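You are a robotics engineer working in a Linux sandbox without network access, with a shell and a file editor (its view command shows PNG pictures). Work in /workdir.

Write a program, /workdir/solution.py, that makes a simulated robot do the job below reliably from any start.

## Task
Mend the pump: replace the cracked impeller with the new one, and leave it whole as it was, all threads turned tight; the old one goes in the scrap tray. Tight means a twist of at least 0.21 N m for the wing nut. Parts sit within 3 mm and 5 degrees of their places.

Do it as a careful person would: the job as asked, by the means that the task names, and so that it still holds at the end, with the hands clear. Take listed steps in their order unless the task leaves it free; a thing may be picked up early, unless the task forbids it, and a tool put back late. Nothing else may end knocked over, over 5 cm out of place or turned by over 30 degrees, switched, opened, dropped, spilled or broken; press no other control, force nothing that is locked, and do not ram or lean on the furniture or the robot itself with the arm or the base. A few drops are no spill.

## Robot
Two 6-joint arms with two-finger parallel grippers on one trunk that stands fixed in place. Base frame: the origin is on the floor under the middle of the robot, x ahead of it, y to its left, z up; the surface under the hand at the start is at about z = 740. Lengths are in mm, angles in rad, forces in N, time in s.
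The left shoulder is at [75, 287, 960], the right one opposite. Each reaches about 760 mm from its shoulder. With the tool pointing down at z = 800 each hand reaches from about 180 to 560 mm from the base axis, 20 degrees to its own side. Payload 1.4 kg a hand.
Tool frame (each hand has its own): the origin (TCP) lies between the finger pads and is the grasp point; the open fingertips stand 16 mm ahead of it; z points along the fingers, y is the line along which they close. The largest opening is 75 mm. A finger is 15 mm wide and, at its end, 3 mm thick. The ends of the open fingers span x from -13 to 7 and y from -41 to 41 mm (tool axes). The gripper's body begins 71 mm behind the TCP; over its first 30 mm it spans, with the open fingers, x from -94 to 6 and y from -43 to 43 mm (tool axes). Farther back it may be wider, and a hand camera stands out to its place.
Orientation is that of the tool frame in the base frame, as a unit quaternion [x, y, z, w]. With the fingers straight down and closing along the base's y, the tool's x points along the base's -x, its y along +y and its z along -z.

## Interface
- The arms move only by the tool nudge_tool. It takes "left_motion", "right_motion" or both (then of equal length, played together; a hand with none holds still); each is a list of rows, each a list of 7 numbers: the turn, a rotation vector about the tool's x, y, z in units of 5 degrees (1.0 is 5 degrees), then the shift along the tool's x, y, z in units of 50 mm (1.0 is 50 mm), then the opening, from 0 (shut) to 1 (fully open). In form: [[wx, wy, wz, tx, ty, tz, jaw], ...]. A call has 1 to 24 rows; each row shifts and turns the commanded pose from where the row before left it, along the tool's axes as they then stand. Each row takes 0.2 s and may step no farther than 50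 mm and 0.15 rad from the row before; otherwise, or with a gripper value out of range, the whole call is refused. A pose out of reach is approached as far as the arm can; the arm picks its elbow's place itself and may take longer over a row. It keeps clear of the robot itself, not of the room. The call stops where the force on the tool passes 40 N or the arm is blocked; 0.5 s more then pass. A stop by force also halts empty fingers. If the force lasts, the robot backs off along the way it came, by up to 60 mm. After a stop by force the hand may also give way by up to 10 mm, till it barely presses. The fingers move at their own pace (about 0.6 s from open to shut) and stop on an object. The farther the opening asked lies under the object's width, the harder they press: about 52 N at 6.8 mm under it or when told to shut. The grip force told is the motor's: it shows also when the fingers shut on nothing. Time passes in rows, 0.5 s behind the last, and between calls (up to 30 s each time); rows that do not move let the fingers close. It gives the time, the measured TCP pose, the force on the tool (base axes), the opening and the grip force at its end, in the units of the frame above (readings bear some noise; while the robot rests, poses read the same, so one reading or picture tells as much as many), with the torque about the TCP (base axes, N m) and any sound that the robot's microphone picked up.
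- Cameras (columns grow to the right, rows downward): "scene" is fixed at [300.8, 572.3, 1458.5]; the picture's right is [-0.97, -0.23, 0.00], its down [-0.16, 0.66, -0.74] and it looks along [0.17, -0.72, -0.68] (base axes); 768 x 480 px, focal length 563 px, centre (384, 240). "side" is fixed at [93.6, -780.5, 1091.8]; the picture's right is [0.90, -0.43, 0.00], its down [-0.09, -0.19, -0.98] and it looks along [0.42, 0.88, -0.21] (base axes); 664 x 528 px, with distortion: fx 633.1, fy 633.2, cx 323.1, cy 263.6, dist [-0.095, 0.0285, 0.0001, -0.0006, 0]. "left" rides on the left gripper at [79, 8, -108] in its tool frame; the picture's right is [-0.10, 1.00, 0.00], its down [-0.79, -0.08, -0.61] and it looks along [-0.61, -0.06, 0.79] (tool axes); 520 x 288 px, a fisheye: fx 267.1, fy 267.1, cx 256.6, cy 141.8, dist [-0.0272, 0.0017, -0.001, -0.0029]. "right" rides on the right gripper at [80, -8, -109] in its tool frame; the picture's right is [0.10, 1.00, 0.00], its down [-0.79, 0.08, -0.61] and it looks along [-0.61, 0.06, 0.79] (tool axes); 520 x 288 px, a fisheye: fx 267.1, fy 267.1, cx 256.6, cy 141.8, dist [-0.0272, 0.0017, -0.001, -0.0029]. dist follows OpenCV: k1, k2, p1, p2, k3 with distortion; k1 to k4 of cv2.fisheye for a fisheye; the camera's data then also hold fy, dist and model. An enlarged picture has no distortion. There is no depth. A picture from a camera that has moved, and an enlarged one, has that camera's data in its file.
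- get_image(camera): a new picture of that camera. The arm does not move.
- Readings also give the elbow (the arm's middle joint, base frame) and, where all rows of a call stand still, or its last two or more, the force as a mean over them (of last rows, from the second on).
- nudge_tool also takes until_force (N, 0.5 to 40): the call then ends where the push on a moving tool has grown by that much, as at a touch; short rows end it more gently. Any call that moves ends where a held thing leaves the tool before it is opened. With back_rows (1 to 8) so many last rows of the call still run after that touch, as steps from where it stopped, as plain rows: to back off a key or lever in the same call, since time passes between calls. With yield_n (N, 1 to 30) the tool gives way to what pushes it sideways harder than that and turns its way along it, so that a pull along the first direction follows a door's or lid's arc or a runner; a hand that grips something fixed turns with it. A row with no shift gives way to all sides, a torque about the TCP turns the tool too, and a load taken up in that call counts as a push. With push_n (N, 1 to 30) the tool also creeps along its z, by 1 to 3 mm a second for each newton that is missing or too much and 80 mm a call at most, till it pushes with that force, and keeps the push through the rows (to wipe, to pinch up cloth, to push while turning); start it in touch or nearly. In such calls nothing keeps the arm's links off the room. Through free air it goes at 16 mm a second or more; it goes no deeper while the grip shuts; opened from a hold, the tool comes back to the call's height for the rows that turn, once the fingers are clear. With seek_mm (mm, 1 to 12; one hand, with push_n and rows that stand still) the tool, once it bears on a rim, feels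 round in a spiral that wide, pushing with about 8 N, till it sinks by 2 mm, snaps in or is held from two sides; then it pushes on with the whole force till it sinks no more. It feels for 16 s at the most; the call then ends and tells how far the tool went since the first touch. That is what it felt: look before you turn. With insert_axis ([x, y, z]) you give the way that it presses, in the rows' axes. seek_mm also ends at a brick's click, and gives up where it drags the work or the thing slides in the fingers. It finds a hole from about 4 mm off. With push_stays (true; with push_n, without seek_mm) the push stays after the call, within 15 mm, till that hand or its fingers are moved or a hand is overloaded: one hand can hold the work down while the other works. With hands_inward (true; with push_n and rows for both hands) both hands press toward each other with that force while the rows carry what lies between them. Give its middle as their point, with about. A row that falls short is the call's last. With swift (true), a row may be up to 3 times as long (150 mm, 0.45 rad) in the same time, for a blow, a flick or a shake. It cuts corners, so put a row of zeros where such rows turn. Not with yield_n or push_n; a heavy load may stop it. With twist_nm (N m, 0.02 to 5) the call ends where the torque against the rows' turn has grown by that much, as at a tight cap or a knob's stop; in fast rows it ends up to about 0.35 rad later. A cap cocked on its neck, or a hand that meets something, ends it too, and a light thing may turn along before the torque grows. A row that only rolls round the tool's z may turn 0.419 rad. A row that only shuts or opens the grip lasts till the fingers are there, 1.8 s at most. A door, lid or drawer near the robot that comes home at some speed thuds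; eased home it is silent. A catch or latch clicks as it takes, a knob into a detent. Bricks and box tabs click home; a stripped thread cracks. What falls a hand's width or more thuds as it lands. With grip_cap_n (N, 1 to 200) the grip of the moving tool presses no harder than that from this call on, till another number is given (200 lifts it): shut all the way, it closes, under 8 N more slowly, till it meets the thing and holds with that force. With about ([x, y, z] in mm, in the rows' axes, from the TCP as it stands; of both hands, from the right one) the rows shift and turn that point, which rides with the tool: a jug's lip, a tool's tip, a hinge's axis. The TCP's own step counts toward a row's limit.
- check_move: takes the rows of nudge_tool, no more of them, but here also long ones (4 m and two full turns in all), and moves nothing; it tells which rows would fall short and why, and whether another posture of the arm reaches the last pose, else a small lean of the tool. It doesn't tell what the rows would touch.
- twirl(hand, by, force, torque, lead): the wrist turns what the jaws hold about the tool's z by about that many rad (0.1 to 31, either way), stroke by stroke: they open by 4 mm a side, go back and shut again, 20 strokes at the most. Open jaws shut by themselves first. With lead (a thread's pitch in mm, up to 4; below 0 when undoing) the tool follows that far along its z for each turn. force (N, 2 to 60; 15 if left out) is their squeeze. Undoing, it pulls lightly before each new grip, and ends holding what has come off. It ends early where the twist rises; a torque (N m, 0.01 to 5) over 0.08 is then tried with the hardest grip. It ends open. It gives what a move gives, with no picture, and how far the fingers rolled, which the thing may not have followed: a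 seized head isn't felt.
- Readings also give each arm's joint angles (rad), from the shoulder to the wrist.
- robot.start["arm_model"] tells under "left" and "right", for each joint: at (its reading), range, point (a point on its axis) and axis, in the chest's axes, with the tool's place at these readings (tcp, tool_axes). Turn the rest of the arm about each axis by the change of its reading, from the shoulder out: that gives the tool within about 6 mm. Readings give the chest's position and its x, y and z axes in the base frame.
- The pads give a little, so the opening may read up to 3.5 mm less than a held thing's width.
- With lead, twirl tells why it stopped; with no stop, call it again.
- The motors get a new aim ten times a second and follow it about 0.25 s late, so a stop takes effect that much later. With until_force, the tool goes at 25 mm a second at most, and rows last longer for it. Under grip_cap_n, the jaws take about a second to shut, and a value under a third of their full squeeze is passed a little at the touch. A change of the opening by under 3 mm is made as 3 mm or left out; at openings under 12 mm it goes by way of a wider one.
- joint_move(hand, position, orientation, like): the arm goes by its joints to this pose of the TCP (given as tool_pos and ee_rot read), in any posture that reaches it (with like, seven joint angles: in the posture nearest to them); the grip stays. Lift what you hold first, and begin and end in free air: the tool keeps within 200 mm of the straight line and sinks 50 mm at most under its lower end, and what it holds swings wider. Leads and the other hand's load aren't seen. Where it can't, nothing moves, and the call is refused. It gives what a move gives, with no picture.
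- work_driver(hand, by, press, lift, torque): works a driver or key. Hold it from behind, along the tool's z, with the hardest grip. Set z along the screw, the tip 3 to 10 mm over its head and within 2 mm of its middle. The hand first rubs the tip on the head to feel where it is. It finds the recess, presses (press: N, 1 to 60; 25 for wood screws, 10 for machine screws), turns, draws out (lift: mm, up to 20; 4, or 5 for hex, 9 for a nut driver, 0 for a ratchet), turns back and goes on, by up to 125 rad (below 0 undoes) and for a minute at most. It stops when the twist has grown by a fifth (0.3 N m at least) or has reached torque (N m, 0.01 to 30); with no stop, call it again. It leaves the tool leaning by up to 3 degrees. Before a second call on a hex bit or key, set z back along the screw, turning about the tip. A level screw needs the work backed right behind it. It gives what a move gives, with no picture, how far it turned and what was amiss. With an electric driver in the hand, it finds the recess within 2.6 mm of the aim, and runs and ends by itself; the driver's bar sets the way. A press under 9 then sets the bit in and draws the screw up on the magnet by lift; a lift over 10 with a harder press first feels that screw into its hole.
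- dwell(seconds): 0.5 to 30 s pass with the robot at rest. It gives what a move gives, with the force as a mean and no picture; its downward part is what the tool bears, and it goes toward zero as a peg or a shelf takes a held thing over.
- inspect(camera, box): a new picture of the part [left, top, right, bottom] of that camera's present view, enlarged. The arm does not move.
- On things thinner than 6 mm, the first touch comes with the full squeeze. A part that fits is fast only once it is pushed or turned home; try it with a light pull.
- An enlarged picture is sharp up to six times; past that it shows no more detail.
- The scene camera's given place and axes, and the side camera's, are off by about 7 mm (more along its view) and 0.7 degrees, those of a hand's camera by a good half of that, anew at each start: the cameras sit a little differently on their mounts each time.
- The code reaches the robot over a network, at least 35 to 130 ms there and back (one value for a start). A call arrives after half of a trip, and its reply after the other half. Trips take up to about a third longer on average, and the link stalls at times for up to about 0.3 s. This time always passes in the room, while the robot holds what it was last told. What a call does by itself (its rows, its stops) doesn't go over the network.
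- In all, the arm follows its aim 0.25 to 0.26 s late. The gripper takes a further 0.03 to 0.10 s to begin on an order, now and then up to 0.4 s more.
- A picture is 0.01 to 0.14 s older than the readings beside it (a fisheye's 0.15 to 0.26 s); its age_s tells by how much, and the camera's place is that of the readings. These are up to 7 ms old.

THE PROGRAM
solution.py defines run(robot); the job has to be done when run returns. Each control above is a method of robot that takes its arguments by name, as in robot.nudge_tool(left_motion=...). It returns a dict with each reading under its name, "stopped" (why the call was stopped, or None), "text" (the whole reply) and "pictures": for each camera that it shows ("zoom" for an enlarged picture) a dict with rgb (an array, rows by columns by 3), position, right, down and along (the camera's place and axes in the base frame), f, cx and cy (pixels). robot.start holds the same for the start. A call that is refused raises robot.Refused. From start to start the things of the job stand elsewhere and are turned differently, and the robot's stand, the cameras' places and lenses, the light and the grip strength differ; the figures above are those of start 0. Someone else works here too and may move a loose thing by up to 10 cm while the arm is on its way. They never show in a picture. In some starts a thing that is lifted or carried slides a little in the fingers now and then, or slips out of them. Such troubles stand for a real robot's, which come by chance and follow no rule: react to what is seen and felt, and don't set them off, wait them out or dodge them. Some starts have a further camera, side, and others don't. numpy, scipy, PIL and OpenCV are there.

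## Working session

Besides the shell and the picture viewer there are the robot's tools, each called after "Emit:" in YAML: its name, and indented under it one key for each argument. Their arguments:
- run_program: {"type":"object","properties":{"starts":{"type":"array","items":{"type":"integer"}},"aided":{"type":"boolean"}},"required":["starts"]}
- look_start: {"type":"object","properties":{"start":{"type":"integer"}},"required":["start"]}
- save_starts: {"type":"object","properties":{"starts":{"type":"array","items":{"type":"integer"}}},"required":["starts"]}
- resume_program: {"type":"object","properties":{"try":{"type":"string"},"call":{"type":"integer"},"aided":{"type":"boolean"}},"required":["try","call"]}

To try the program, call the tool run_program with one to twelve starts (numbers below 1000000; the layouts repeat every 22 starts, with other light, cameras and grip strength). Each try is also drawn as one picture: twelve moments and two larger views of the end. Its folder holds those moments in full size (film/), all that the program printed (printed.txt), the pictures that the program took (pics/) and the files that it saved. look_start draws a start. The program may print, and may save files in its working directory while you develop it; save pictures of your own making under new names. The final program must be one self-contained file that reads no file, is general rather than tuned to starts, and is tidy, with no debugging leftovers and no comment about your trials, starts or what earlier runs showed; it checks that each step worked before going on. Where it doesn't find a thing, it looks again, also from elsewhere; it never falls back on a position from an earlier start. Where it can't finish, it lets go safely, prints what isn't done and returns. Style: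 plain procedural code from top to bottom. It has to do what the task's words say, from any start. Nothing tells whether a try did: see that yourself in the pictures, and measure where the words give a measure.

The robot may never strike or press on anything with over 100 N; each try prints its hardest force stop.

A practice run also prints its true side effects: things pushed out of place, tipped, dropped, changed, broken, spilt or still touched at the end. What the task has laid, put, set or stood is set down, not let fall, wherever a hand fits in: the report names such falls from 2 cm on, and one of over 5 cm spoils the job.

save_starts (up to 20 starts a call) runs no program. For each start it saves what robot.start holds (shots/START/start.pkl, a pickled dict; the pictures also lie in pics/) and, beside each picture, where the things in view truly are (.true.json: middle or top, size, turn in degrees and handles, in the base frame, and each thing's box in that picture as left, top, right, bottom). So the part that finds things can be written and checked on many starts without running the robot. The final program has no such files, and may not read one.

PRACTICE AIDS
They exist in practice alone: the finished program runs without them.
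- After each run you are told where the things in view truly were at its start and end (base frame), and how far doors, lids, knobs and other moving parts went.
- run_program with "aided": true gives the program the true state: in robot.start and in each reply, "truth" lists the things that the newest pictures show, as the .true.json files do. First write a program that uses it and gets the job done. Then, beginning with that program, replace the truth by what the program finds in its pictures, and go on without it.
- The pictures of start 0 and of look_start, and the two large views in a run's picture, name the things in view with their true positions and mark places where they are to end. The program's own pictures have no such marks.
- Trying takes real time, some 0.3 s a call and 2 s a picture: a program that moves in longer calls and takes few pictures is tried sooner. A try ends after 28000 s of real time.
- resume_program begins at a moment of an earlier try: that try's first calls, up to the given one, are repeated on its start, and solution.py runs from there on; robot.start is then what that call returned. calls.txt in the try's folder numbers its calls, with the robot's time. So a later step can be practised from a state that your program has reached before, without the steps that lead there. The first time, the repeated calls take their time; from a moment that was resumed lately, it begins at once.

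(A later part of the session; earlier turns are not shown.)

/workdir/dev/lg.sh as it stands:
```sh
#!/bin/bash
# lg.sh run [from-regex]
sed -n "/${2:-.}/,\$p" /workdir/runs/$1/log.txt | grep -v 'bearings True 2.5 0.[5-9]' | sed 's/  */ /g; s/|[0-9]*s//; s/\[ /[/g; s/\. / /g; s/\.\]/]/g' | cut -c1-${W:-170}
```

```bash
cd /workdir; W=190 dev/lg.sh 037_start124 'done take_off left' | sed -n '1,110p'
```

```text
#171 == done take_off left nut t None
#171 checkpoint 171
#173 travel left [-2.8 -56.8 904.4] yaw -32.4 tilt 13.1 err [0.2 -0.7 1.6] 45.8
#175 recognise r 17 [0 -58] 0.52 [0.2 -58.3 836.2] yaw -1.2 tilt 0.9
#182 spot right nut True 1 0.69 [0.2 -58.2 835.9] yaw -0.2 tilt 0.7 [-0 0.1 -0.3 0.2 -0.1 1 ] ('true', (array([0., -58., 846]), -90.0, 0, [836.0, 857.0]))
#187 stroke 26 51 read [-3.5 -60.9 856 ] yaw 18.4 tilt 12.9 Tz -0.01 F [-5 1 -0] 31.0 51.6
#188 stroke 51 90 read [1.1 -64.2 856.8] yaw 57.4 tilt 12.9 Tz -0.08 F [-3 2 -0] 31.0 51.4
#192 spot right nut True 1 0.59 [0.2 -58.1 836.3] yaw 63.8 tilt 0.6 [-0 0.1 0.3 -0.1 0.1 -0 ] ('true', (array([0., -58., 847]), -27.0, 0, [836.0, 857.0]))
#197 stroke -84 90 read [2.4 -64 856.9] yaw 57.6 tilt 12.8 Tz -0.04 F [3 -2 1] 31.0 52.5
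#201 spot right nut True 1 0.64 [-0 -58.1 836.8] yaw -123.1 tilt 0.7 [-0.2 0 -0 -0.3 0 -0.9] ('true', (array([0., -58., 847]), 147.0, 0, [837.0, 858.0]))
#203 stroke -91 90 read [1 -63.9 859.6] yaw 57.6 tilt 12.7 Tz -0.05 F [-4 2 -3] 30.7 51.5
#207 spot right nut True 1 0.63 [0.2 -58 837.3] yaw 56.7 tilt 0.5 [0.2 0.1 0 -0.1 0.2 -1.1] ('true', (array([0., -58., 848]), -34.0, 0, [837.0, 858.0]))
#209 stroke -91 90 read [2.5 -63.8 863.7] yaw 57.8 tilt 12.8 Tz -0.02 F [7 -5 3] 30.7 51.6
#213 spot right nut True 1 0.69 [0 -57.9 838.1] yaw -123.6 tilt 0.7 [-0.1 0.1 0.2 -0.1 0.2 -1.4] ('true', (array([0., -58., 848]), 145.0, 0, [838.0, 859.0]))
#216 spot right nut True 1 0.69 [0.6 -58 838.2] yaw -124.2 tilt 0.9 [0.6 -0.1 0.2 -0.1 0.2 -0.6] ('true', (array([0., -58., 848]), 145.0, 0, [838.0, 859.0]))
#221 stroke -92 90 read [4.4 -65.8 856.8] yaw 56.4 tilt 13.5 Tz -0.06 F [-4 1 0] 31.0 52.4
#225 spot right nut False 1 0.4 [1.6 -58.3 838 ] yaw 52.1 tilt 0.9 [1 -0.3 -0.7 -0.1 -0.1 -5.7] ('true', (array([3., -58., 849]), -46.0, 0, [838.0, 859.0]))
#227 recognise r 17 [0 -58] 0.64 [-0.9 -60.5 835.2] yaw 43.6 tilt 1.3
#230 spot right nut True 1 0.55 [-0.7 -59.4 838.3] yaw 45.7 tilt 1.1 [0.2 1.2 3 -0.2 -0.2 2.1] ('true', (array([3., -58., 849]), -45.0, 0, [838.0, 859.0]))
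#233 spot right nut True 1 0.58 [-0.7 -59.2 838.2] yaw 45.7 tilt 1.0 [0 0.2 -0.1 -0 -0.1 -0 ] ('true', (array([3., -58., 849]), -45.0, 0, [838.0, 859.0]))
#238 stroke 78 90 read [-1.4 -62.7 858.1] yaw 57.2 tilt 12.8 Tz -0.02 F [6 -4 0] 31.0 52.0
#242 spot right nut True 1 0.7 [0.8 -59.4 837.5] yaw 66.3 tilt 1.4 [1.5 -0.3 -0.7 -0.1 0.4 8.5] ('true', (array([3., -58., 849]), -23.0, 0, [838.0, 859.0]))
#245 spot right nut True 1 0.68 [0.2 -59.3 837.4] yaw 66.2 tilt 1.3 [-0.5 0.2 -0.2 0.1 -0.1 -0.1] ('true', (array([3., -58., 849]), -23.0, 0, [838.0, 859.0]))
#249 stroke -82 90 read [0.2 -60.9 860.5] yaw 57.1 tilt 13.7 Tz -0.05 F [-3 2 -0] 30.7 52.4
#253 spot right nut True 1 0.58 [0.3 -59.3 837.7] yaw -121.6 tilt 1.0 [0 -0.1 -0.2 -0.1 0.2 0.6] ('true', (array([3., -58., 849]), 149.0, 0, [839.0, 860.0]))
#256 stroke -89 90 read [-0.8 -62.3 858.8] yaw 57.3 tilt 13.3 Tz 0.0 F [-5 1 0] 31.0 52.0
#260 spot right nut True 1 0.64 [-0.1 -59.2 838.4] yaw 57.1 tilt 1.1 [-0.3 0.2 0.2 -0.1 0.1 -0.7] ('true', (array([3., -58., 850]), -32.0, 0, [839.0, 860.0]))
#263 stroke -91 90 read [-0.3 -62 860.6] yaw 57.1 tilt 13.5 Tz -0.03 F [-5 2 -0] 30.7 52.1
#267 spot right nut True 1 0.55 [-0 -59.2 838.9] yaw -122.6 tilt 0.9 [0 0 -0 -0.1 0.2 -0.4] ('true', (array([3., -58., 850]), 148.0, 0, [840.0, 861.0]))
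#272 stroke -90 90 read [0.3 -60.9 863.3] yaw 57.2 tilt 14.1 Tz -0.05 F [-4 3 -1] 30.7 52.0
#276 spot right nut True 1 0.65 [0.3 -59.4 839.7] yaw 56.6 tilt 1.1 [0.4 -0.3 0.3 -0.1 0.1 -1.2] ('true', (array([3., -58., 851]), -32.0, 0, [840.0, 861.0]))
#279 stroke -91 90 read [-0.9 -62.3 862.1] yaw 56.9 tilt 13.5 Tz -0.05 F [1 -1 0] 30.7 51.9
#283 spot right nut True 1 0.62 [-0 -59.2 839.9] yaw -122.3 tilt 0.9 [-0.4 0.2 -0.3 -0.1 0.2 -0.1] ('true', (array([3., -58., 851]), 149.0, 0, [841.0, 862.0]))
#285 stroke -90 90 read [-0.2 -61.3 866.2] yaw 57.2 tilt 13.8 Tz 0.0 F [-5 2 -1] 30.7 52.2
#289 spot right nut True 1 0.66 [-0.1 -60 843.6] yaw 55.4 tilt 0.9 [-0.1 -0.8 3.2 -0.1 0 -2.4] ('true', (array([3., -58., 852]), -33.0, 0, [841.0, 862.0]))
#292 stroke -92 0 read [0.7 -60.3 864.3] yaw -33.0 tilt 13.7 Tz -0.02 F [-3 -0 -0] 30.7 51.2
#293 bear -2 [0.9 -60.3 845.1] yaw 147.7 tilt 0.4 F [-6 3 -6] 30.7
#294 bear -5 [1 -60.8 846.1] yaw 147.7 tilt 0.5 F [-3 1 -7] 30.7
#295 bear -8 [1.2 -60.5 847.4] yaw 147.7 tilt 0.4 F [3 -1 -11] 30.7
#296 bear 0 [0.8 -59.7 844.3] yaw 147.8 tilt 0.4 F [1 -0 -0] 30.7
#297 stroke 0 90 read [-1 -60.9 863.4] yaw 57.0 tilt 13.5 Tz 0.0 F [-7 3 -1] 30.7 51.8
#301 spot right nut True 1 0.6 [-0.1 -59.1 841.2] yaw -122.3 tilt 0.8 [0 0.9 -2.9 -0.1 0.1 -0.1] ('true', (array([3., -58., 852]), 149.0, 0, [842.0, 863.0]))
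#306 stroke -90 90 read [-0.3 -62.1 866.8] yaw 56.0 tilt 13.8 Tz 0.17 F [-10 7 2] 30.7 51.9
#310 spot right nut True 1 0.68 [-0 -59.4 841.5] yaw 56.6 tilt 0.9 [0 -0.3 -0.2 -0.2 0 -1.2] ('true', (array([3., -58., 852]), -32.0, 0, [842.0, 863.0]))
#313 stroke -91 90 read [-0.5 -61.5 865.7] yaw 55.5 tilt 12.9 Tz -0.04 F [-1 1 2] 30.7 52.1
#317 spot right nut True 1 0.62 [-0.4 -58.9 841.3] yaw -124.1 tilt 0.8 [-0.4 0.4 -0.7 -0.1 0 -1.9] ('true', (array([2., -58., 852]), 147.0, 0, [842.0, 863.0]))
#322 stroke -92 0 read [0.1 -60.9 865.1] yaw -33.0 tilt 14.3 Tz -0.03 F [8 -5 1] 31.0 51.7
#323 bear -2 [-2.5 -59.4 851.8] yaw -32.5 tilt 0.1 F [-1 0 -1] 31.0
#324 bear -2 [-0.8 -59.8 867.3] yaw -32.4 tilt 0.9 F [-4 1 -1] 31.0
#324 parking (None,) [-105 -60 752] yaw -38.8 tilt 0.0
#326 travel left [-109.2 -59.4 808.3] yaw -40.2 tilt 14.2 err [-5.2 1.3 2.7] 31.0
#328 examine True 0.0 31.0 1 0.58 [-106.8 -52.3 787.4] yaw -39.2 tilt 1.4 [4.6 -1.9 2.4 -1.6 -2 0.4] ('true', (array([-105., -54., 798]), -130.0, 3, [786.0, 809.0]))
#329 carry err [-0.7 0.3 1.4] trim [0.6 -0.5 -0.1]
#330 bear 0 [-106 -59.5 750.9] yaw -38.8 tilt 0.3 F [-2 1 2] 30.7
#333 let go [-109.4 -58.4 809.2] yaw -40.0 tilt 12.0 F [-0.51 0.8 0.3 ] T [0.02 -0.01 0.01] gap 45.8 0.0
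#335 spot right nut True 1 0.58 [-107.7 -58.5 751.3] yaw -41.4 tilt 0.4 [-1.7 0.8 0 0.1 0 -2.6] ('true', (array([-105., -62., 762]), -129.0, 0, [752.0, 773.0]))
#335 == done take_off right nut t None
#335 checkpoint 335
#335 way cover left [-3.2 1.9 22.2] yaw -30.0 tilt 15.0
#337 travel left [-3.2 2.3 910.8] yaw -30.3 tilt 15.3 err [0 0.4 1.6] 45.8
#339 spot cover True 1 0.71 [0.1 0.1 832.2] yaw 0.5 tilt 0.2 [0.1 0.1 0.2 0.1 0.1 0.5] ('true', (array([0., 1., 843]), -87.0, 0, [832.0, 855.0]))
#342 spot cover True 1 0.75 [0.2 0.2 832.4] yaw 0.6 tilt 0.5 [0.1 0.1 0.2 0.2 0.1 0.2] ('true', (array([0., 1., 843]), -87.0, 0, [832.0, 855.0]))
#345 pinch cover [-3.5 0.6 855 ] yaw -29.2 tilt 14.5 F [-1.01 0.89 -0.4 ] T [0.03 -0.06 -0.01] gap 30.2 51.7
#346 bear -2 [0.9 -1.5 839.5] yaw 0.6 tilt 0.1 F [5 -2 -2] 30.2
#347 bear -2 [0.4 -1.6 847.2] yaw 0.6 tilt 0.2 F [-2 0 -4] 30.2
#348 bear -2 [0.8 -1.8 853.7] yaw 0.6 tilt 0.3 F [2 -0 -3] 30.2
#348 parking (None,) [-90 -165 752] yaw -17.5 tilt 0.0
#350 travel left [-93 -163.6 807.9] yaw -47.3 tilt 15.0 err [-0.6 -1.3 3.3] 30.2
#352 examine True 0.0 30.2 1 0.69 [-89.7 -162.8 784.4] yaw -16.5 tilt 1.0 [1.3 1.2 0.1 0.5 -0.1 0.8] ('true', (array([-85., -164., 799]), -105.0, 0, [788.0, 811.0]))
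#353 carry err [0.9 -0.5 5.4] trim [1.5 0.5 -4.3]
#354 bear 0 [-89.6 -163.6 747.8] yaw -17.5 tilt 0.4 F [0 -0 1] 30.2
#357 let go [-93.8 -160.6 802.3] yaw -48.2 tilt 14.3 F [-4.02 3.17 -0.2 ] T [-0.05 -0.04 0.02] gap 45.2 0.1
#359 spot cover True 1 0.64 [-91.3 -165.7 749.1] yaw -18.1 tilt 0.4 [-1.4 -2.7 1.5 -0 -0.1 -0.6] ('true', (array([-86., -167., 763]), -106.0, 0, [752.0, 775.0]))
#359 == done take_off cover t None
#359 checkpoint 359
#359 way old impeller right [-4.9 -2.8 47.6] yaw 30.0 tilt 35.0
#361 travel left [-247.1 295.4 988.7] yaw 0.4 tilt 0.5 err [2.1 -0.4 -1.3] 45.2
#363 travel right [-5.4 -3.2 910.9] yaw 29.8 tilt 35.3 err [-0.5 -0.4 6.4] 31.9
#365 spot old impeller True 1 0.7 [-0.4 -0.3 803 ] yaw 1.8 tilt 0.2 [-0.4 -0.3 1 0.1 -0.2 1.8] ('true', (array([0., 0., 824]), -87.0, 0, [802.0, 846.0]))
#368 spot old impeller True 1 0.72 [-0.3 -0.3 802.1] yaw 1.2 tilt 0.1 [0.1 0.1 -0.9 -0.1 0.1 -0.6] ('true', (array([0., 0., 824]), -87.0, 0, [802.0, 846.0]))
#376 !! pinch the fingers did not close on the old impeller
#376 [-6.1 -1.4 848.8] yaw 31.4 tilt 35.1 F [-0.9 -0.11 -0.4 ] T [0.04 -0.07 -0.02] gap 22.9 51.6
#376 == PRINT Mishap: the fingers did not close on the old impeller.
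#376 == free hands
#381 travel right [-49.5 -268.3 968.7] yaw 15.2 tilt 17.9 err [-0.5 -1.1 3.7] 74.8
#382 bearings True 4 0.57 [2.28 0.67 -5.04 -0.24 0.09 1.53]
#383 recognise r 78 [71 -222] 0.66 [77.3 -234.9 748.6] yaw 89.8 tilt 0.4
#383 plausible tray True 0.87
#385 travel right [-244 -443.5 992.6] yaw 0.3 tilt 0.5 err [-0.3 0.6 2.6] 74.8
#387 travel left [-98.2 48.7 963.8] yaw -26.6 tilt 15.5 err [0.4 -0.3 -1.2] 75.1
#388 bearings True 4 0.7 [2.19 -4.48 -0.46 -0.41 0.34 1.86]
#389 anyhow [-12 15 841] (20.5, '[-1.2 1.1 804.6] yaw -117.9 tilt 0.6')
#389 plausible old impeller False 0.3
#389 plausible old impeller False 0.29
#389 plausible old impeller False 0.29
#389 plausible old impeller False 0.29
#389 plausible old impeller False 0.29
#389 plausible old impeller False 0.29
#389 plausible old impeller False 0.29
#389 plausible old impeller False 0.29
#389 plausible old impeller False 0.29
#389 plausible old impeller False 0.29
#389 plausible old impeller False 0.29
#389 plausible old impeller False 0.29
#389 plausible old impeller False 0.29
#389 plausible old impeller False 0.3
#389 plausible old impeller False 0.3
#389 plausible old impeller False 0.29
#389 plausible old impeller False 0.29
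#390 anyhow [8 94 772] (3.2, '[4.9 59.3 789 ] yaw 88.7 tilt 87.8')
```

```bash
cd /workdir; ls runs/037_start124 | head -30; sed -n '205,226p' runs/037_start124/calls.txt | cut -c1-260; ls dev; cat dev/drop.py dev/o1.py
```

```text
bare45.png
bare484.png
calls.txt
cp_171.pkl
cp_335.pkl
cp_359.pkl
cp_521.pkl
cp_563.pkl
cp_593.pkl
cp_765.pkl
cp_997.pkl
cp_s45.pkl
cp_s484.pkl
film
film.png
k
log.txt
pics
printed.txt
solution.py
205 280.6 s nudge_tool
206 280.7 s get_image
207 280.8 s inspect
208 282.8 s nudge_tool
209 285.4 s nudge_tool
210 286.4 s nudge_tool
211 289.0 s nudge_tool
212 289.1 s get_image
213 289.2 s inspect
214 291.1 s nudge_tool
215 291.2 s get_image
216 291.3 s inspect
217 293.3 s nudge_tool
218 294.8 s nudge_tool
219 296.3 s nudge_tool
220 297.3 s nudge_tool
221 299.9 s nudge_tool
222 300.9 s nudge_tool
223 303.6 s nudge_tool
224 303.7 s get_image
225 303.8 s inspect
226 304.4 s get_image
common.py
common_x.py
drop.py
e1.py
e10.py
e11.py
e12.py
e13.py
e14.py
e2.py
e3.py
e4.py
e5.py
e6.py
e7.py
e8.py
e9.py
ed1.py
ed10.py
ed11.py
ed12.py
ed2.py
ed3.py
ed4.py
ed5.py
ed6.py
ed7.py
ed8.py
ed9.py
f1.py
f2.py
f3.py
g1.py
g1fix.py
g2.py
g3.py
g4.py
geo0.py
h1.py
h2.py
h3.py
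h4.py
h5.py
h6.py
h7.py
h8.py
h9.py
harness.py
k1.py
kin0.py
kv.py
lg.sh
lr.sh
m1.py
m2.py
m3.py
m4.py
mock.py
mounts.pkl
new_clues.py
new_find.py
o1.py
p1.py
r1.py
r2.py
s1.py
shape.pkl
shapefit.py
sub.py
t1.py
t10.py
t11.py
t12.py
t2.py
t3.py
t4.py
t5.py
t6.py
t7.py
t8.py
t9.py
v1.py
v2.py
v3.py
v4.py
v5.py
v6.py
v7.py
v8.py
v9.py
views.pkl
vis0.py
x_base.py
x_short.py
x_survey.py
def drop(hand, name, dist, heading):
    arm = ARM[hand]; seat = best_target(hand, [at(yaw=y) @ PARTS[name]['seat'] if name not in NUTS else PARTS[name]['seat'] @ at(yaw=y) for y in range(0, 360, 60 if name != 'cover' else 180)])
    u = np.r_[np.cos(np.radians(heading)), np.sin(np.radians(heading)), 0]
    top = raised(seat, 868); inward = dist < 0; d = abs(dist)
    a, b = (d + 75, d - 50) if inward else (d - 75, d + 50)
    travel(hand, at(*(u * a)) @ top @ inv(arm['grasp']))
    poses = [arm['aim']] + [aim_for(hand, q) for q in trace(hand, [at(*(u * s)) @ top @ inv(arm['grasp']) for s in np.linspace(a, b, 6)[1:]])]
    steps = [offset(inv(p) @ q, np.eye(4)).round(8) for p, q in zip(poses, poses[1:])]
    rows = [[*(np.degrees(s[3:]) / 5).tolist(), *(s[:3] / 50).tolist(), 0 if i < 3 else .7] for i, s in enumerate(steps)]
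    note(JOB['robot'].nudge_tool(**{hand + '_motion': rows})); arm.update(aim=poses[-1], jaw=.7); release(hand)
    move(hand, at(z=40) @ tool_pose(hand))
def topple(name, rng):
    hand = nearest_hand(PLACE[name][:3, 3]); make_way(hand); part = PARTS[name]; P = PLACE[name]
    heading = yaw_of(P) + rng.choice([0, 180]) if name in NUTS else rng.uniform(0, 360)
    heading = rng.uniform(70, 290); u = at(yaw=heading)[:3, 0]; h = wrap(heading - heading_to(hand, P), 180) + heading_to(hand, P)
    tool = lambda s: at(*(P[:3, 3] + u * s + [0, 0, part['height'] - 5 + 16])) @ pointing(h, 0)
    travel(hand, tool(-30), 0 if name in NUTS else 4); move(hand, tool(-30), stride=4)
    follow(hand, [tool(s) for s in np.linspace(-30, part['height'] + 5, 4)]); move(hand, at(z=40) @ tool_pose(hand))
def lay(name, rng):
    P = PLACE[name]; obstacles = all_but(name)
    ways = [(ease(h, P @ grip_on(name, hd, 38), name, obstacles), h, hd) for h in HANDS for hd in PARTS[name]['headings']]
    _, hand, hd = max(ways); pick_up(name, hand, grip_on(name, hd, 38)); pose = parking(hand); place = pose[:2, 3]
    for _ in range(200):
        tool = at(*(place + rng.normal(size=2) * 10), 800) @ pointing(heading_to(hand, pose) + rng.uniform(-130, 130), -34)
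        tool = at(z=MAT + 6 - apply(tool @ ARM[hand]['grasp'], edge_points(PARTS[name]['solids'], 1))[:, 2].min()) @ tool
        if ease(hand, tool, name, obstacles) > 0: break
    else: raise Trouble('no lay')
    travel(hand, at(z=25) @ tool); move(hand, tool, stride=8); let_go(hand)
def recover(name):
    for count in range(3):
        try:
            if count: free_hands()
            find(name)
            if not standing(name) or not best_way(name, [PLACE[name]]): put_aside(name)
            say('== recovered', name, desc(PLACE[name]), true_of(name, PLACE[name])); return True
        except Trouble as e:
            say('== trouble', e)
            if 'nowhere' in str(e) or 'out of reach' in str(e): return False
AROUND = AROUND[:4]
def run(robot):
    robot = restore(robot, CP); rng = np.random.default_rng(len(os.listdir('/workdir/runs')))
    try:
        for name in FIRST: put_aside(name)
        for how, name in ORDER:
            if name not in PLACE or not standing(name): continue
            say('== trial', how, name)
            try:
                if how == 'topple': topple(name, rng)
                elif how == 'lay': lay(name, rng)
                else:
                    hand = fetch(name, alike(name, PARTS[name]['seat']))
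                    heading = np.sign(PARTS[name]['seat'][1, 3]) * rng.uniform(110, 150) if name in NUTS else rng.uniform(90, 140) * rng.choice([-1, 1])
                    drop(hand, name, rng.uniform(10, 100 if name == 'cover' else 50 if 'imp' in name else 45) * rng.choice([-1, 1]), heading)
            except Trouble as e: say('== trouble', e); free_hands()
            recover(name)
    except Exception:
        import traceback; say(traceback.format_exc())
    flush_snaps()
CP='034_start110/cp_306.pkl'; FIRST=['old impeller']
ORDER = [('lay','old impeller'),('drop','right nut'),('drop','old impeller'),('drop','left nut'),('topple','old impeller'),('lay','left nut'),('drop','right nut'),('drop','old impeller'),('lay','right nut'),('drop','left nut')]
```

```bash
cd /workdir; W=190 dev/lg.sh 037_start124 '#788.*entered' | grep -v -E 'plausible' | sed -n '1,140p'
```

```text
#788 == entered [0.4 -58.8 840.8] yaw -40.0 tilt 0.1
#791 let go [-1.7 -58.9 910 ] yaw -40.8 tilt 16.6 F [-6.02 2.96 -1.8 ] T [0.03 -0.08 0.06] gap 45.8 0.1
#793 spot right nut True 1 0.63 [-0.4 -58.4 842.6] yaw -40.1 tilt 0.2 [-0.4 -0.4 0.6 -0.2 -0.1 -0.1] ('true', (array([3., -58., 852]), -127.0, 0, [842.0, 863.0]))
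#795 travel left [-2.6 -58.9 911.5] yaw -32.5 tilt 13.9 err [0.4 -2.8 2 ] 45.8
#797 bearings True 2.5 0.39 [6.74 -4.24 9.83 -0.61 -1.22 1.16]
#797 recognise r 17 [0 -58] 0.64 [0.8 -58.1 835.6] yaw 140.8 tilt 0.4
#804 spot right nut True 1 0.64 [1.1 -58.9 840.8] yaw 140.7 tilt 0.4 [0.3 -0.8 5.2 0 -0.1 -0.1] ('true', (array([3., -58., 852]), -127.0, 0, [842.0, 863.0]))
#807 stroke 0 -12 read [-3 -56.6 864.3] yaw -43.9 tilt 12.9 Tz 0.04 F [-4 2 -0] 30.7 51.9
#808 stroke -12 -24 read [-2.9 -55.7 864.6] yaw -55.6 tilt 13.3 Tz 0.01 F [1 -1 -1] 30.7 51.2
#809 stroke -24 -36 read [-2.6 -56.2 864.7] yaw -67.6 tilt 13.5 Tz -0.03 F [0 -2 1] 30.7 52.1
#810 stroke -36 -48 read [-1.3 -55.9 865.2] yaw -79.6 tilt 13.6 Tz 0.02 F [8 -4 3] 30.7 52.4
#811 stroke -48 -60 read [-0.3 -56 864.8] yaw -91.6 tilt 13.5 Tz -0.04 F [-4 2 0] 30.7 51.6
#812 stroke -60 -72 read [1.2 -54.8 865.4] yaw -103.5 tilt 13.5 Tz 0.04 F [3 -1 -0] 30.7 52.0
#813 stroke -72 -84 read [2.3 -54.5 864.7] yaw -115.8 tilt 13.2 Tz 0.04 F [-2 -0 -0] 30.7 52.2
#814 stroke -84 -92 read [2.8 -55.2 865.3] yaw -121.5 tilt 13.2 Tz 0.09 F [5 -2 3] 30.7 51.6
#819 bearings True 2.5 0.38 [-1.25 0.64 -2.12 0.45 0.15 0.8 ]
#819 spot right nut True 1 0.68 [2 -58.9 843.8] yaw 54.1 tilt 0.6 [0.9 -0 3.2 -0 -0.2 5.2] ('true', (array([3., -58., 852]), 147.0, 0, [842.0, 863.0]))
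#822 spot right nut True 1 0.72 [0.3 -58.6 841.4] yaw 53.7 tilt 0.6 [-1.7 0.3 -2.4 0 -0.1 -0.4] ('true', (array([3., -58., 852]), 147.0, 0, [842.0, 863.0]))
#827 stroke 86 -90 read [1.7 -56.7 859.1] yaw -121.7 tilt 13.7 Tz 0.08 F [5 -3 2] 31.0 51.7
#831 spot right nut True 1 0.65 [0 -58.5 840.8] yaw -122.0 tilt 0.3 [-0.3 0.1 -0.1 0.1 -0.3 0.2] ('true', (array([3., -58., 852]), -29.0, 0, [841.0, 862.0]))
#833 stroke 90 -90 read [1.5 -57.4 862.4] yaw -121.8 tilt 13.9 Tz 0.01 F [9 -5 1] 30.7 51.0
#837 spot right nut True 1 0.72 [-0 -58.5 840.7] yaw 57.7 tilt 0.3 [-0 0 0.3 0.1 0.1 -0.1] ('true', (array([3., -58., 851]), 151.0, 0, [841.0, 862.0]))
#839 stroke 90 -90 read [2 -55.7 863 ] yaw -121.5 tilt 13.2 Tz 0.02 F [3 -2 1] 30.7 52.1
#843 spot right nut True 1 0.64 [-0.1 -58.6 840.2] yaw -122.2 tilt 0.2 [-0.1 -0 0 0.1 -0.1 -0 ] ('true', (array([3., -58., 851]), -29.0, 0, [840.0, 861.0]))
#845 stroke 90 -90 read [2.4 -55.7 861.9] yaw -121.7 tilt 13.5 Tz 0.05 F [8 -5 1] 30.7 51.7
#849 bearings True 2.5 0.32 [0.87 -0.64 1.22 0.5 0.12 0.15]
#849 spot right nut True 1 0.7 [-1.7 -58.1 838.9] yaw 57.7 tilt 0.3 [-1.6 0.5 -0.8 0.1 -0 -0.1] ('true', (array([3., -58., 850]), 151.0, 0, [840.0, 861.0]))
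#854 stroke 90 -90 read [0.8 -55.1 858.4] yaw -121.5 tilt 13.6 Tz 0.03 F [-5 1 1] 31.0 51.5
#858 spot right nut True 1 0.64 [-0.5 -59 839.7] yaw -121.8 tilt 0.2 [1.2 -0.9 1.3 0.1 -0.1 0.4] ('true', (array([3., -58., 850]), -28.0, 0, [839.0, 860.0]))
#863 stroke 90 -90 read [2.6 -55.8 863.9] yaw -121.6 tilt 14.0 Tz -0.03 F [5 -3 2] 30.7 52.2
#867 spot right nut True 1 0.71 [-0.3 -58.8 839.2] yaw 58.3 tilt 0.3 [0.1 0.2 -0 0.1 -0 0.5] ('true', (array([3., -58., 849]), 151.0, 0, [839.0, 860.0]))
#871 stroke 91 -90 read [1.3 -57.1 860.5] yaw -121.5 tilt 13.6 Tz 0.02 F [-2 1 0] 30.7 51.9
#875 bearings True 2.5 0.31 [-2.19 1.3 -3.63 0.21 0.95 0.63]
#875 spot right nut True 1 0.57 [1.5 -59.8 841.1] yaw -122.2 tilt 0.2 [1.9 -1 2.4 0.1 -0 0 ] ('true', (array([3., -58., 849]), -30.0, 0, [838.0, 859.0]))
#878 stroke 90 -90 read [2.4 -55.2 862 ] yaw -120.8 tilt 13.5 Tz 0.05 F [-4 1 -0] 30.7 51.8
#882 spot right nut True 1 0.69 [-0.3 -58.8 838.1] yaw 58.3 tilt 0.4 [-1.9 1 -2.5 0 -0.2 0.5] ('true', (array([3., -58., 848]), 151.0, 0, [838.0, 859.0]))
#887 stroke 91 -90 read [2.2 -55.7 857.6] yaw -121.9 tilt 13.4 Tz 0.02 F [9 -4 0] 31.0 52.0
#891 spot right nut True 1 0.72 [-0.3 -58.7 837.5] yaw -119.9 tilt 0.1 [0 0 -0 0.1 -0.2 2.3] ('true', (array([3., -58., 848]), -28.0, 0, [837.0, 858.0]))
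#896 stroke 92 -90 read [1.4 -56 859 ] yaw -121.5 tilt 13.7 Tz 0.05 F [-1 0 0] 30.7 51.8
#900 bearings True 2.5 0.29 [2.36 -2.06 1.09 0.52 -0.55 0.35]
#900 spot right nut True 1 0.68 [-2.8 -57.2 836.9] yaw 56.6 tilt 0.4 [-2.5 1.5 -0.1 -0.2 -0.3 -1.2] ('true', (array([2., -58., 847]), 150.0, 0, [837.0, 858.0]))
#905 stroke 96 84 read [-0.4 -61.3 856.9] yaw 50.5 tilt 13.5 Tz 0.14 F [-14 9 0] 30.7 50.9
#906 stroke 84 72 read [0.1 -60.4 857.3] yaw 40.4 tilt 13.5 Tz 0.06 F [-5 2 -0] 30.7 52.3
#907 stroke 72 60 read [-0.3 -61.3 857.8] yaw 28.3 tilt 14.0 Tz 0.0 F [6 -4 -0] 30.7 52.1
#908 stroke 60 48 read [0.3 -60.9 857.2] yaw 16.7 tilt 13.9 Tz 0.05 F [0 -1 1] 30.7 51.3
#909 stroke 48 36 read [1.2 -61.2 857.7] yaw 4.6 tilt 14.1 Tz 0.05 F [4 -2 1] 30.7 51.9
#910 stroke 36 24 read [0.7 -61.2 857.6] yaw -7.4 tilt 14.1 Tz 0.07 F [3 -1 1] 30.7 51.9
#911 stroke 24 12 read [-0.3 -60.9 857.3] yaw -19.6 tilt 14.2 Tz 0.0 F [-1 -0 0] 30.7 51.8
#912 stroke 12 0 read [-1.4 -58.7 857.3] yaw -31.5 tilt 13.7 Tz 0.04 F [2 -1 -0] 30.7 51.9
#913 stroke 0 -12 read [-2.3 -58.1 857.1] yaw -43.6 tilt 13.1 Tz 0.03 F [3 -2 0] 30.7 52.2
#914 stroke -12 -24 read [-2 -56.7 856.4] yaw -55.9 tilt 13.2 Tz 0.01 F [-5 1 1] 30.7 51.8
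#915 stroke -24 -36 read [-1.7 -56.8 856.4] yaw -67.8 tilt 13.3 Tz 0.04 F [-3 2 0] 30.7 52.0
#916 stroke -36 -48 read [-1.4 -57.4 856.4] yaw -80.2 tilt 13.7 Tz 0.0 F [2 -1 -0] 30.7 51.6
#917 stroke -48 -60 read [0.1 -57.2 857.1] yaw -91.9 tilt 13.7 Tz 0.05 F [3 -3 0] 30.7 51.6
#918 stroke -60 -72 read [0.3 -56.3 857 ] yaw -103.8 tilt 13.6 Tz 0.09 F [-4 1 0] 30.7 51.7
#919 stroke -72 -84 read [0.5 -55.8 856.8] yaw -115.7 tilt 13.5 Tz 0.03 F [-6 3 1] 30.7 51.9
#920 stroke -84 -92 read [1.5 -56.1 857.3] yaw -122.8 tilt 13.4 Tz 0.11 F [3 -1 -0] 30.7 51.7
#925 spot right nut True 1 0.55 [-0.3 -58.6 836.6] yaw -129.8 tilt 0.8 [2.5 -1.4 0.2 0.3 0.3 1.4] ('true', (array([2., -58., 847]), -37.0, 0, [836.0, 857.0]))
#929 stroke 89 77 read [-0.5 -60.4 860.9] yaw 46.5 tilt 13.7 Tz 0.07 F [-3 2 0] 30.7 52.6
#930 stroke 77 65 read [0.1 -61.1 860.6] yaw 34.5 tilt 13.4 Tz 0.06 F [-2 1 -2] 30.7 51.8
#931 stroke 65 53 read [-0.1 -61.3 860.3] yaw 22.3 tilt 13.8 Tz 0.04 F [-0 -0 0] 30.7 52.0
#932 stroke 53 41 read [0.9 -61.9 860.5] yaw 10.4 tilt 14.4 Tz 0.09 F [8 -4 1] 30.7 52.1
#933 stroke 41 29 read [1.2 -61.3 860.8] yaw -1.6 tilt 14.6 Tz 0.11 F [4 -3 1] 30.7 52.0
#934 stroke 29 17 read [0.4 -61 860.5] yaw -13.1 tilt 14.3 Tz 0.15 F [1 -1 -1] 30.7 51.8
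#935 stroke 17 14 read [-0.3 -61.2 860.8] yaw -16.0 tilt 14.2 Tz 0.16 F [4 -3 0] 30.7 51.7
#936 stroke 14 11 read [-0.7 -60.3 860.6] yaw -18.6 tilt 14.2 Tz 0.17 F [-3 1 0] 30.7 52.2
#937 stroke 11 8 read [-0.4 -60 860.5] yaw -21.6 tilt 14.0 Tz 0.18 F [1 -1 0] 30.7 52.4
#938 stroke 8 5 read [-0.8 -59.8 860.6] yaw -24.4 tilt 14.0 Tz 0.27 F [4 -3 0] 30.7 51.8
#939 stroke 5 2 read [-1.5 -60 860.2] yaw -27.3 tilt 14.2 Tz 0.31 F [1 -1 0] 30.7 52.1
#940 stroke 2 -1 read [-1.6 -59.7 860.6] yaw -30.3 tilt 14.1 Tz 0.22 F [6 -3 -0] 30.7 51.5
#941 stroke -1 -4 read [-2 -59.1 859.9] yaw -33.2 tilt 13.7 Tz 0.24 F [1 -2 -0] 30.7 52.2
#942 stroke -4 -7 read [-2.4 -59.2 860.3] yaw -36.3 tilt 13.7 Tz 0.11 F [8 -4 2] 30.7 52.1
#947 spot right nut True 1 0.59 [-0.1 -58.5 836.2] yaw 142.5 tilt 0.5 [0.2 0.1 -0.2 -0.2 0.1 8.2] ('true', (array([3., -58., 847]), -125.0, 0, [836.0, 857.0]))
#950 spot right nut True 1 0.61 [0.3 -58.5 836 ] yaw 143.6 tilt 0.3 [0.4 0 -0.2 -0.2 -0 1.2] ('true', (array([3., -58., 847]), -125.0, 0, [836.0, 857.0]))
#955 stroke 3 -9 read [-3.8 -55.4 858.9] yaw -39.0 tilt 12.8 Tz 0.27 F [5 -3 3] 30.7 51.8
#956 stroke -9 -12 read [-4.1 -55.6 859 ] yaw -41.7 tilt 12.7 Tz 0.36 F [7 -5 2] 30.7 52.0
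#957 stroke -12 -15 read [-4.1 -55 858.7] yaw -44.4 tilt 12.8 Tz 0.4 F [3 -2 1] 30.7 52.1
#963 recognise r 17 [0 -58] 0.67 [1.9 -59.1 834.2] yaw 137.1 tilt 0.2
#963 !! do_up the right nut is not tight on the cover
#963 == PRINT Mishap: the right nut is not tight on the cover.
#963 == free hands
#968 travel left [-102.9 7.5 966.3] yaw -32.2 tilt 17.5 err [-1.1 1.4 1.3] 74.8
#969 bearings True 4 0.63 [1.44 -0.87 -1.46 -0.41 -0.46 0.37]
#970 anyhow [16 -161 782] (2.3, '[17.5 -191.7 786.9] yaw -144.3 tilt 87.6')
#971 anyhow [103 -104 760] (0.9, '[107.8 -105 753.4] yaw -80.8 tilt 73.8')
#972 anyhow [95 -191 764] (0.3, '[106 -176.5 754.9] yaw -95.4 tilt 85.7')
#973 anyhow [80 -130 760] (-1.5, '[69.5 -100.1 758.9] yaw -53.8 tilt 84.9')
#974 anyhow [-60 -98 760] (-2.5, '[-63.9 -87.2 755 ] yaw -138.2 tilt 68.1')
#975 anyhow [-21 6 855] (-5.5, '[-44.8 3.6 841 ] yaw 61.0 tilt 68.6')
#975 == comb right nut False False
#977 recognise r 17 [0 -58] 0.63 [0.7 -59 835.6] yaw 136.2 tilt 1.0
#979 travel left [-2.1 -56.4 908.1] yaw -32.2 tilt 13.6 err [0.9 -0.3 5.3] 45.8
#981 recognise r 17 [0 -58] 0.63 [1.2 -58.8 834.8] yaw 137.7 tilt 0.4
#988 spot right nut True 1 0.68 [1.1 -58.8 835.1] yaw 137.4 tilt 0.4 [-0.1 0 0.3 -0.1 -0.2 -0.3] ('true', (array([3., -58., 847]), -130.0, 0, [836.0, 857.0]))
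#990 stroke -3 -15 read [-2.5 -56.2 857.5] yaw -44.8 tilt 13.0 Tz 0.35 F [-1 -1 -0] 30.7 51.8
#991 stroke -15 -18 read [-2.7 -56.6 857.8] yaw -47.8 tilt 13.1 Tz 0.38 F [2 -1 1] 30.7 51.8
#997 recognise r 17 [0 -58] 0.65 [1.2 -59 834.8] yaw 134.4 tilt 0.3
#997 == done screw_on right nut t None
#997 checkpoint 997
#997 Traceback (most recent call last):
 File "solution.py", line 1747, in run
 try: real_run(Spy(robot))
 ~~~~~~~~^^^^^^^^^^^^
 File "solution.py", line 1635, in run
 free_hands()
 ~~~~~~~~~~^^
 File "solution.py", line 1756, in free_hands
 if DEV['mishaps'] == 4: raise Abort()
 ^^^^^^^^^^^^^
<run_path>.Abort

#997 == aborted
```

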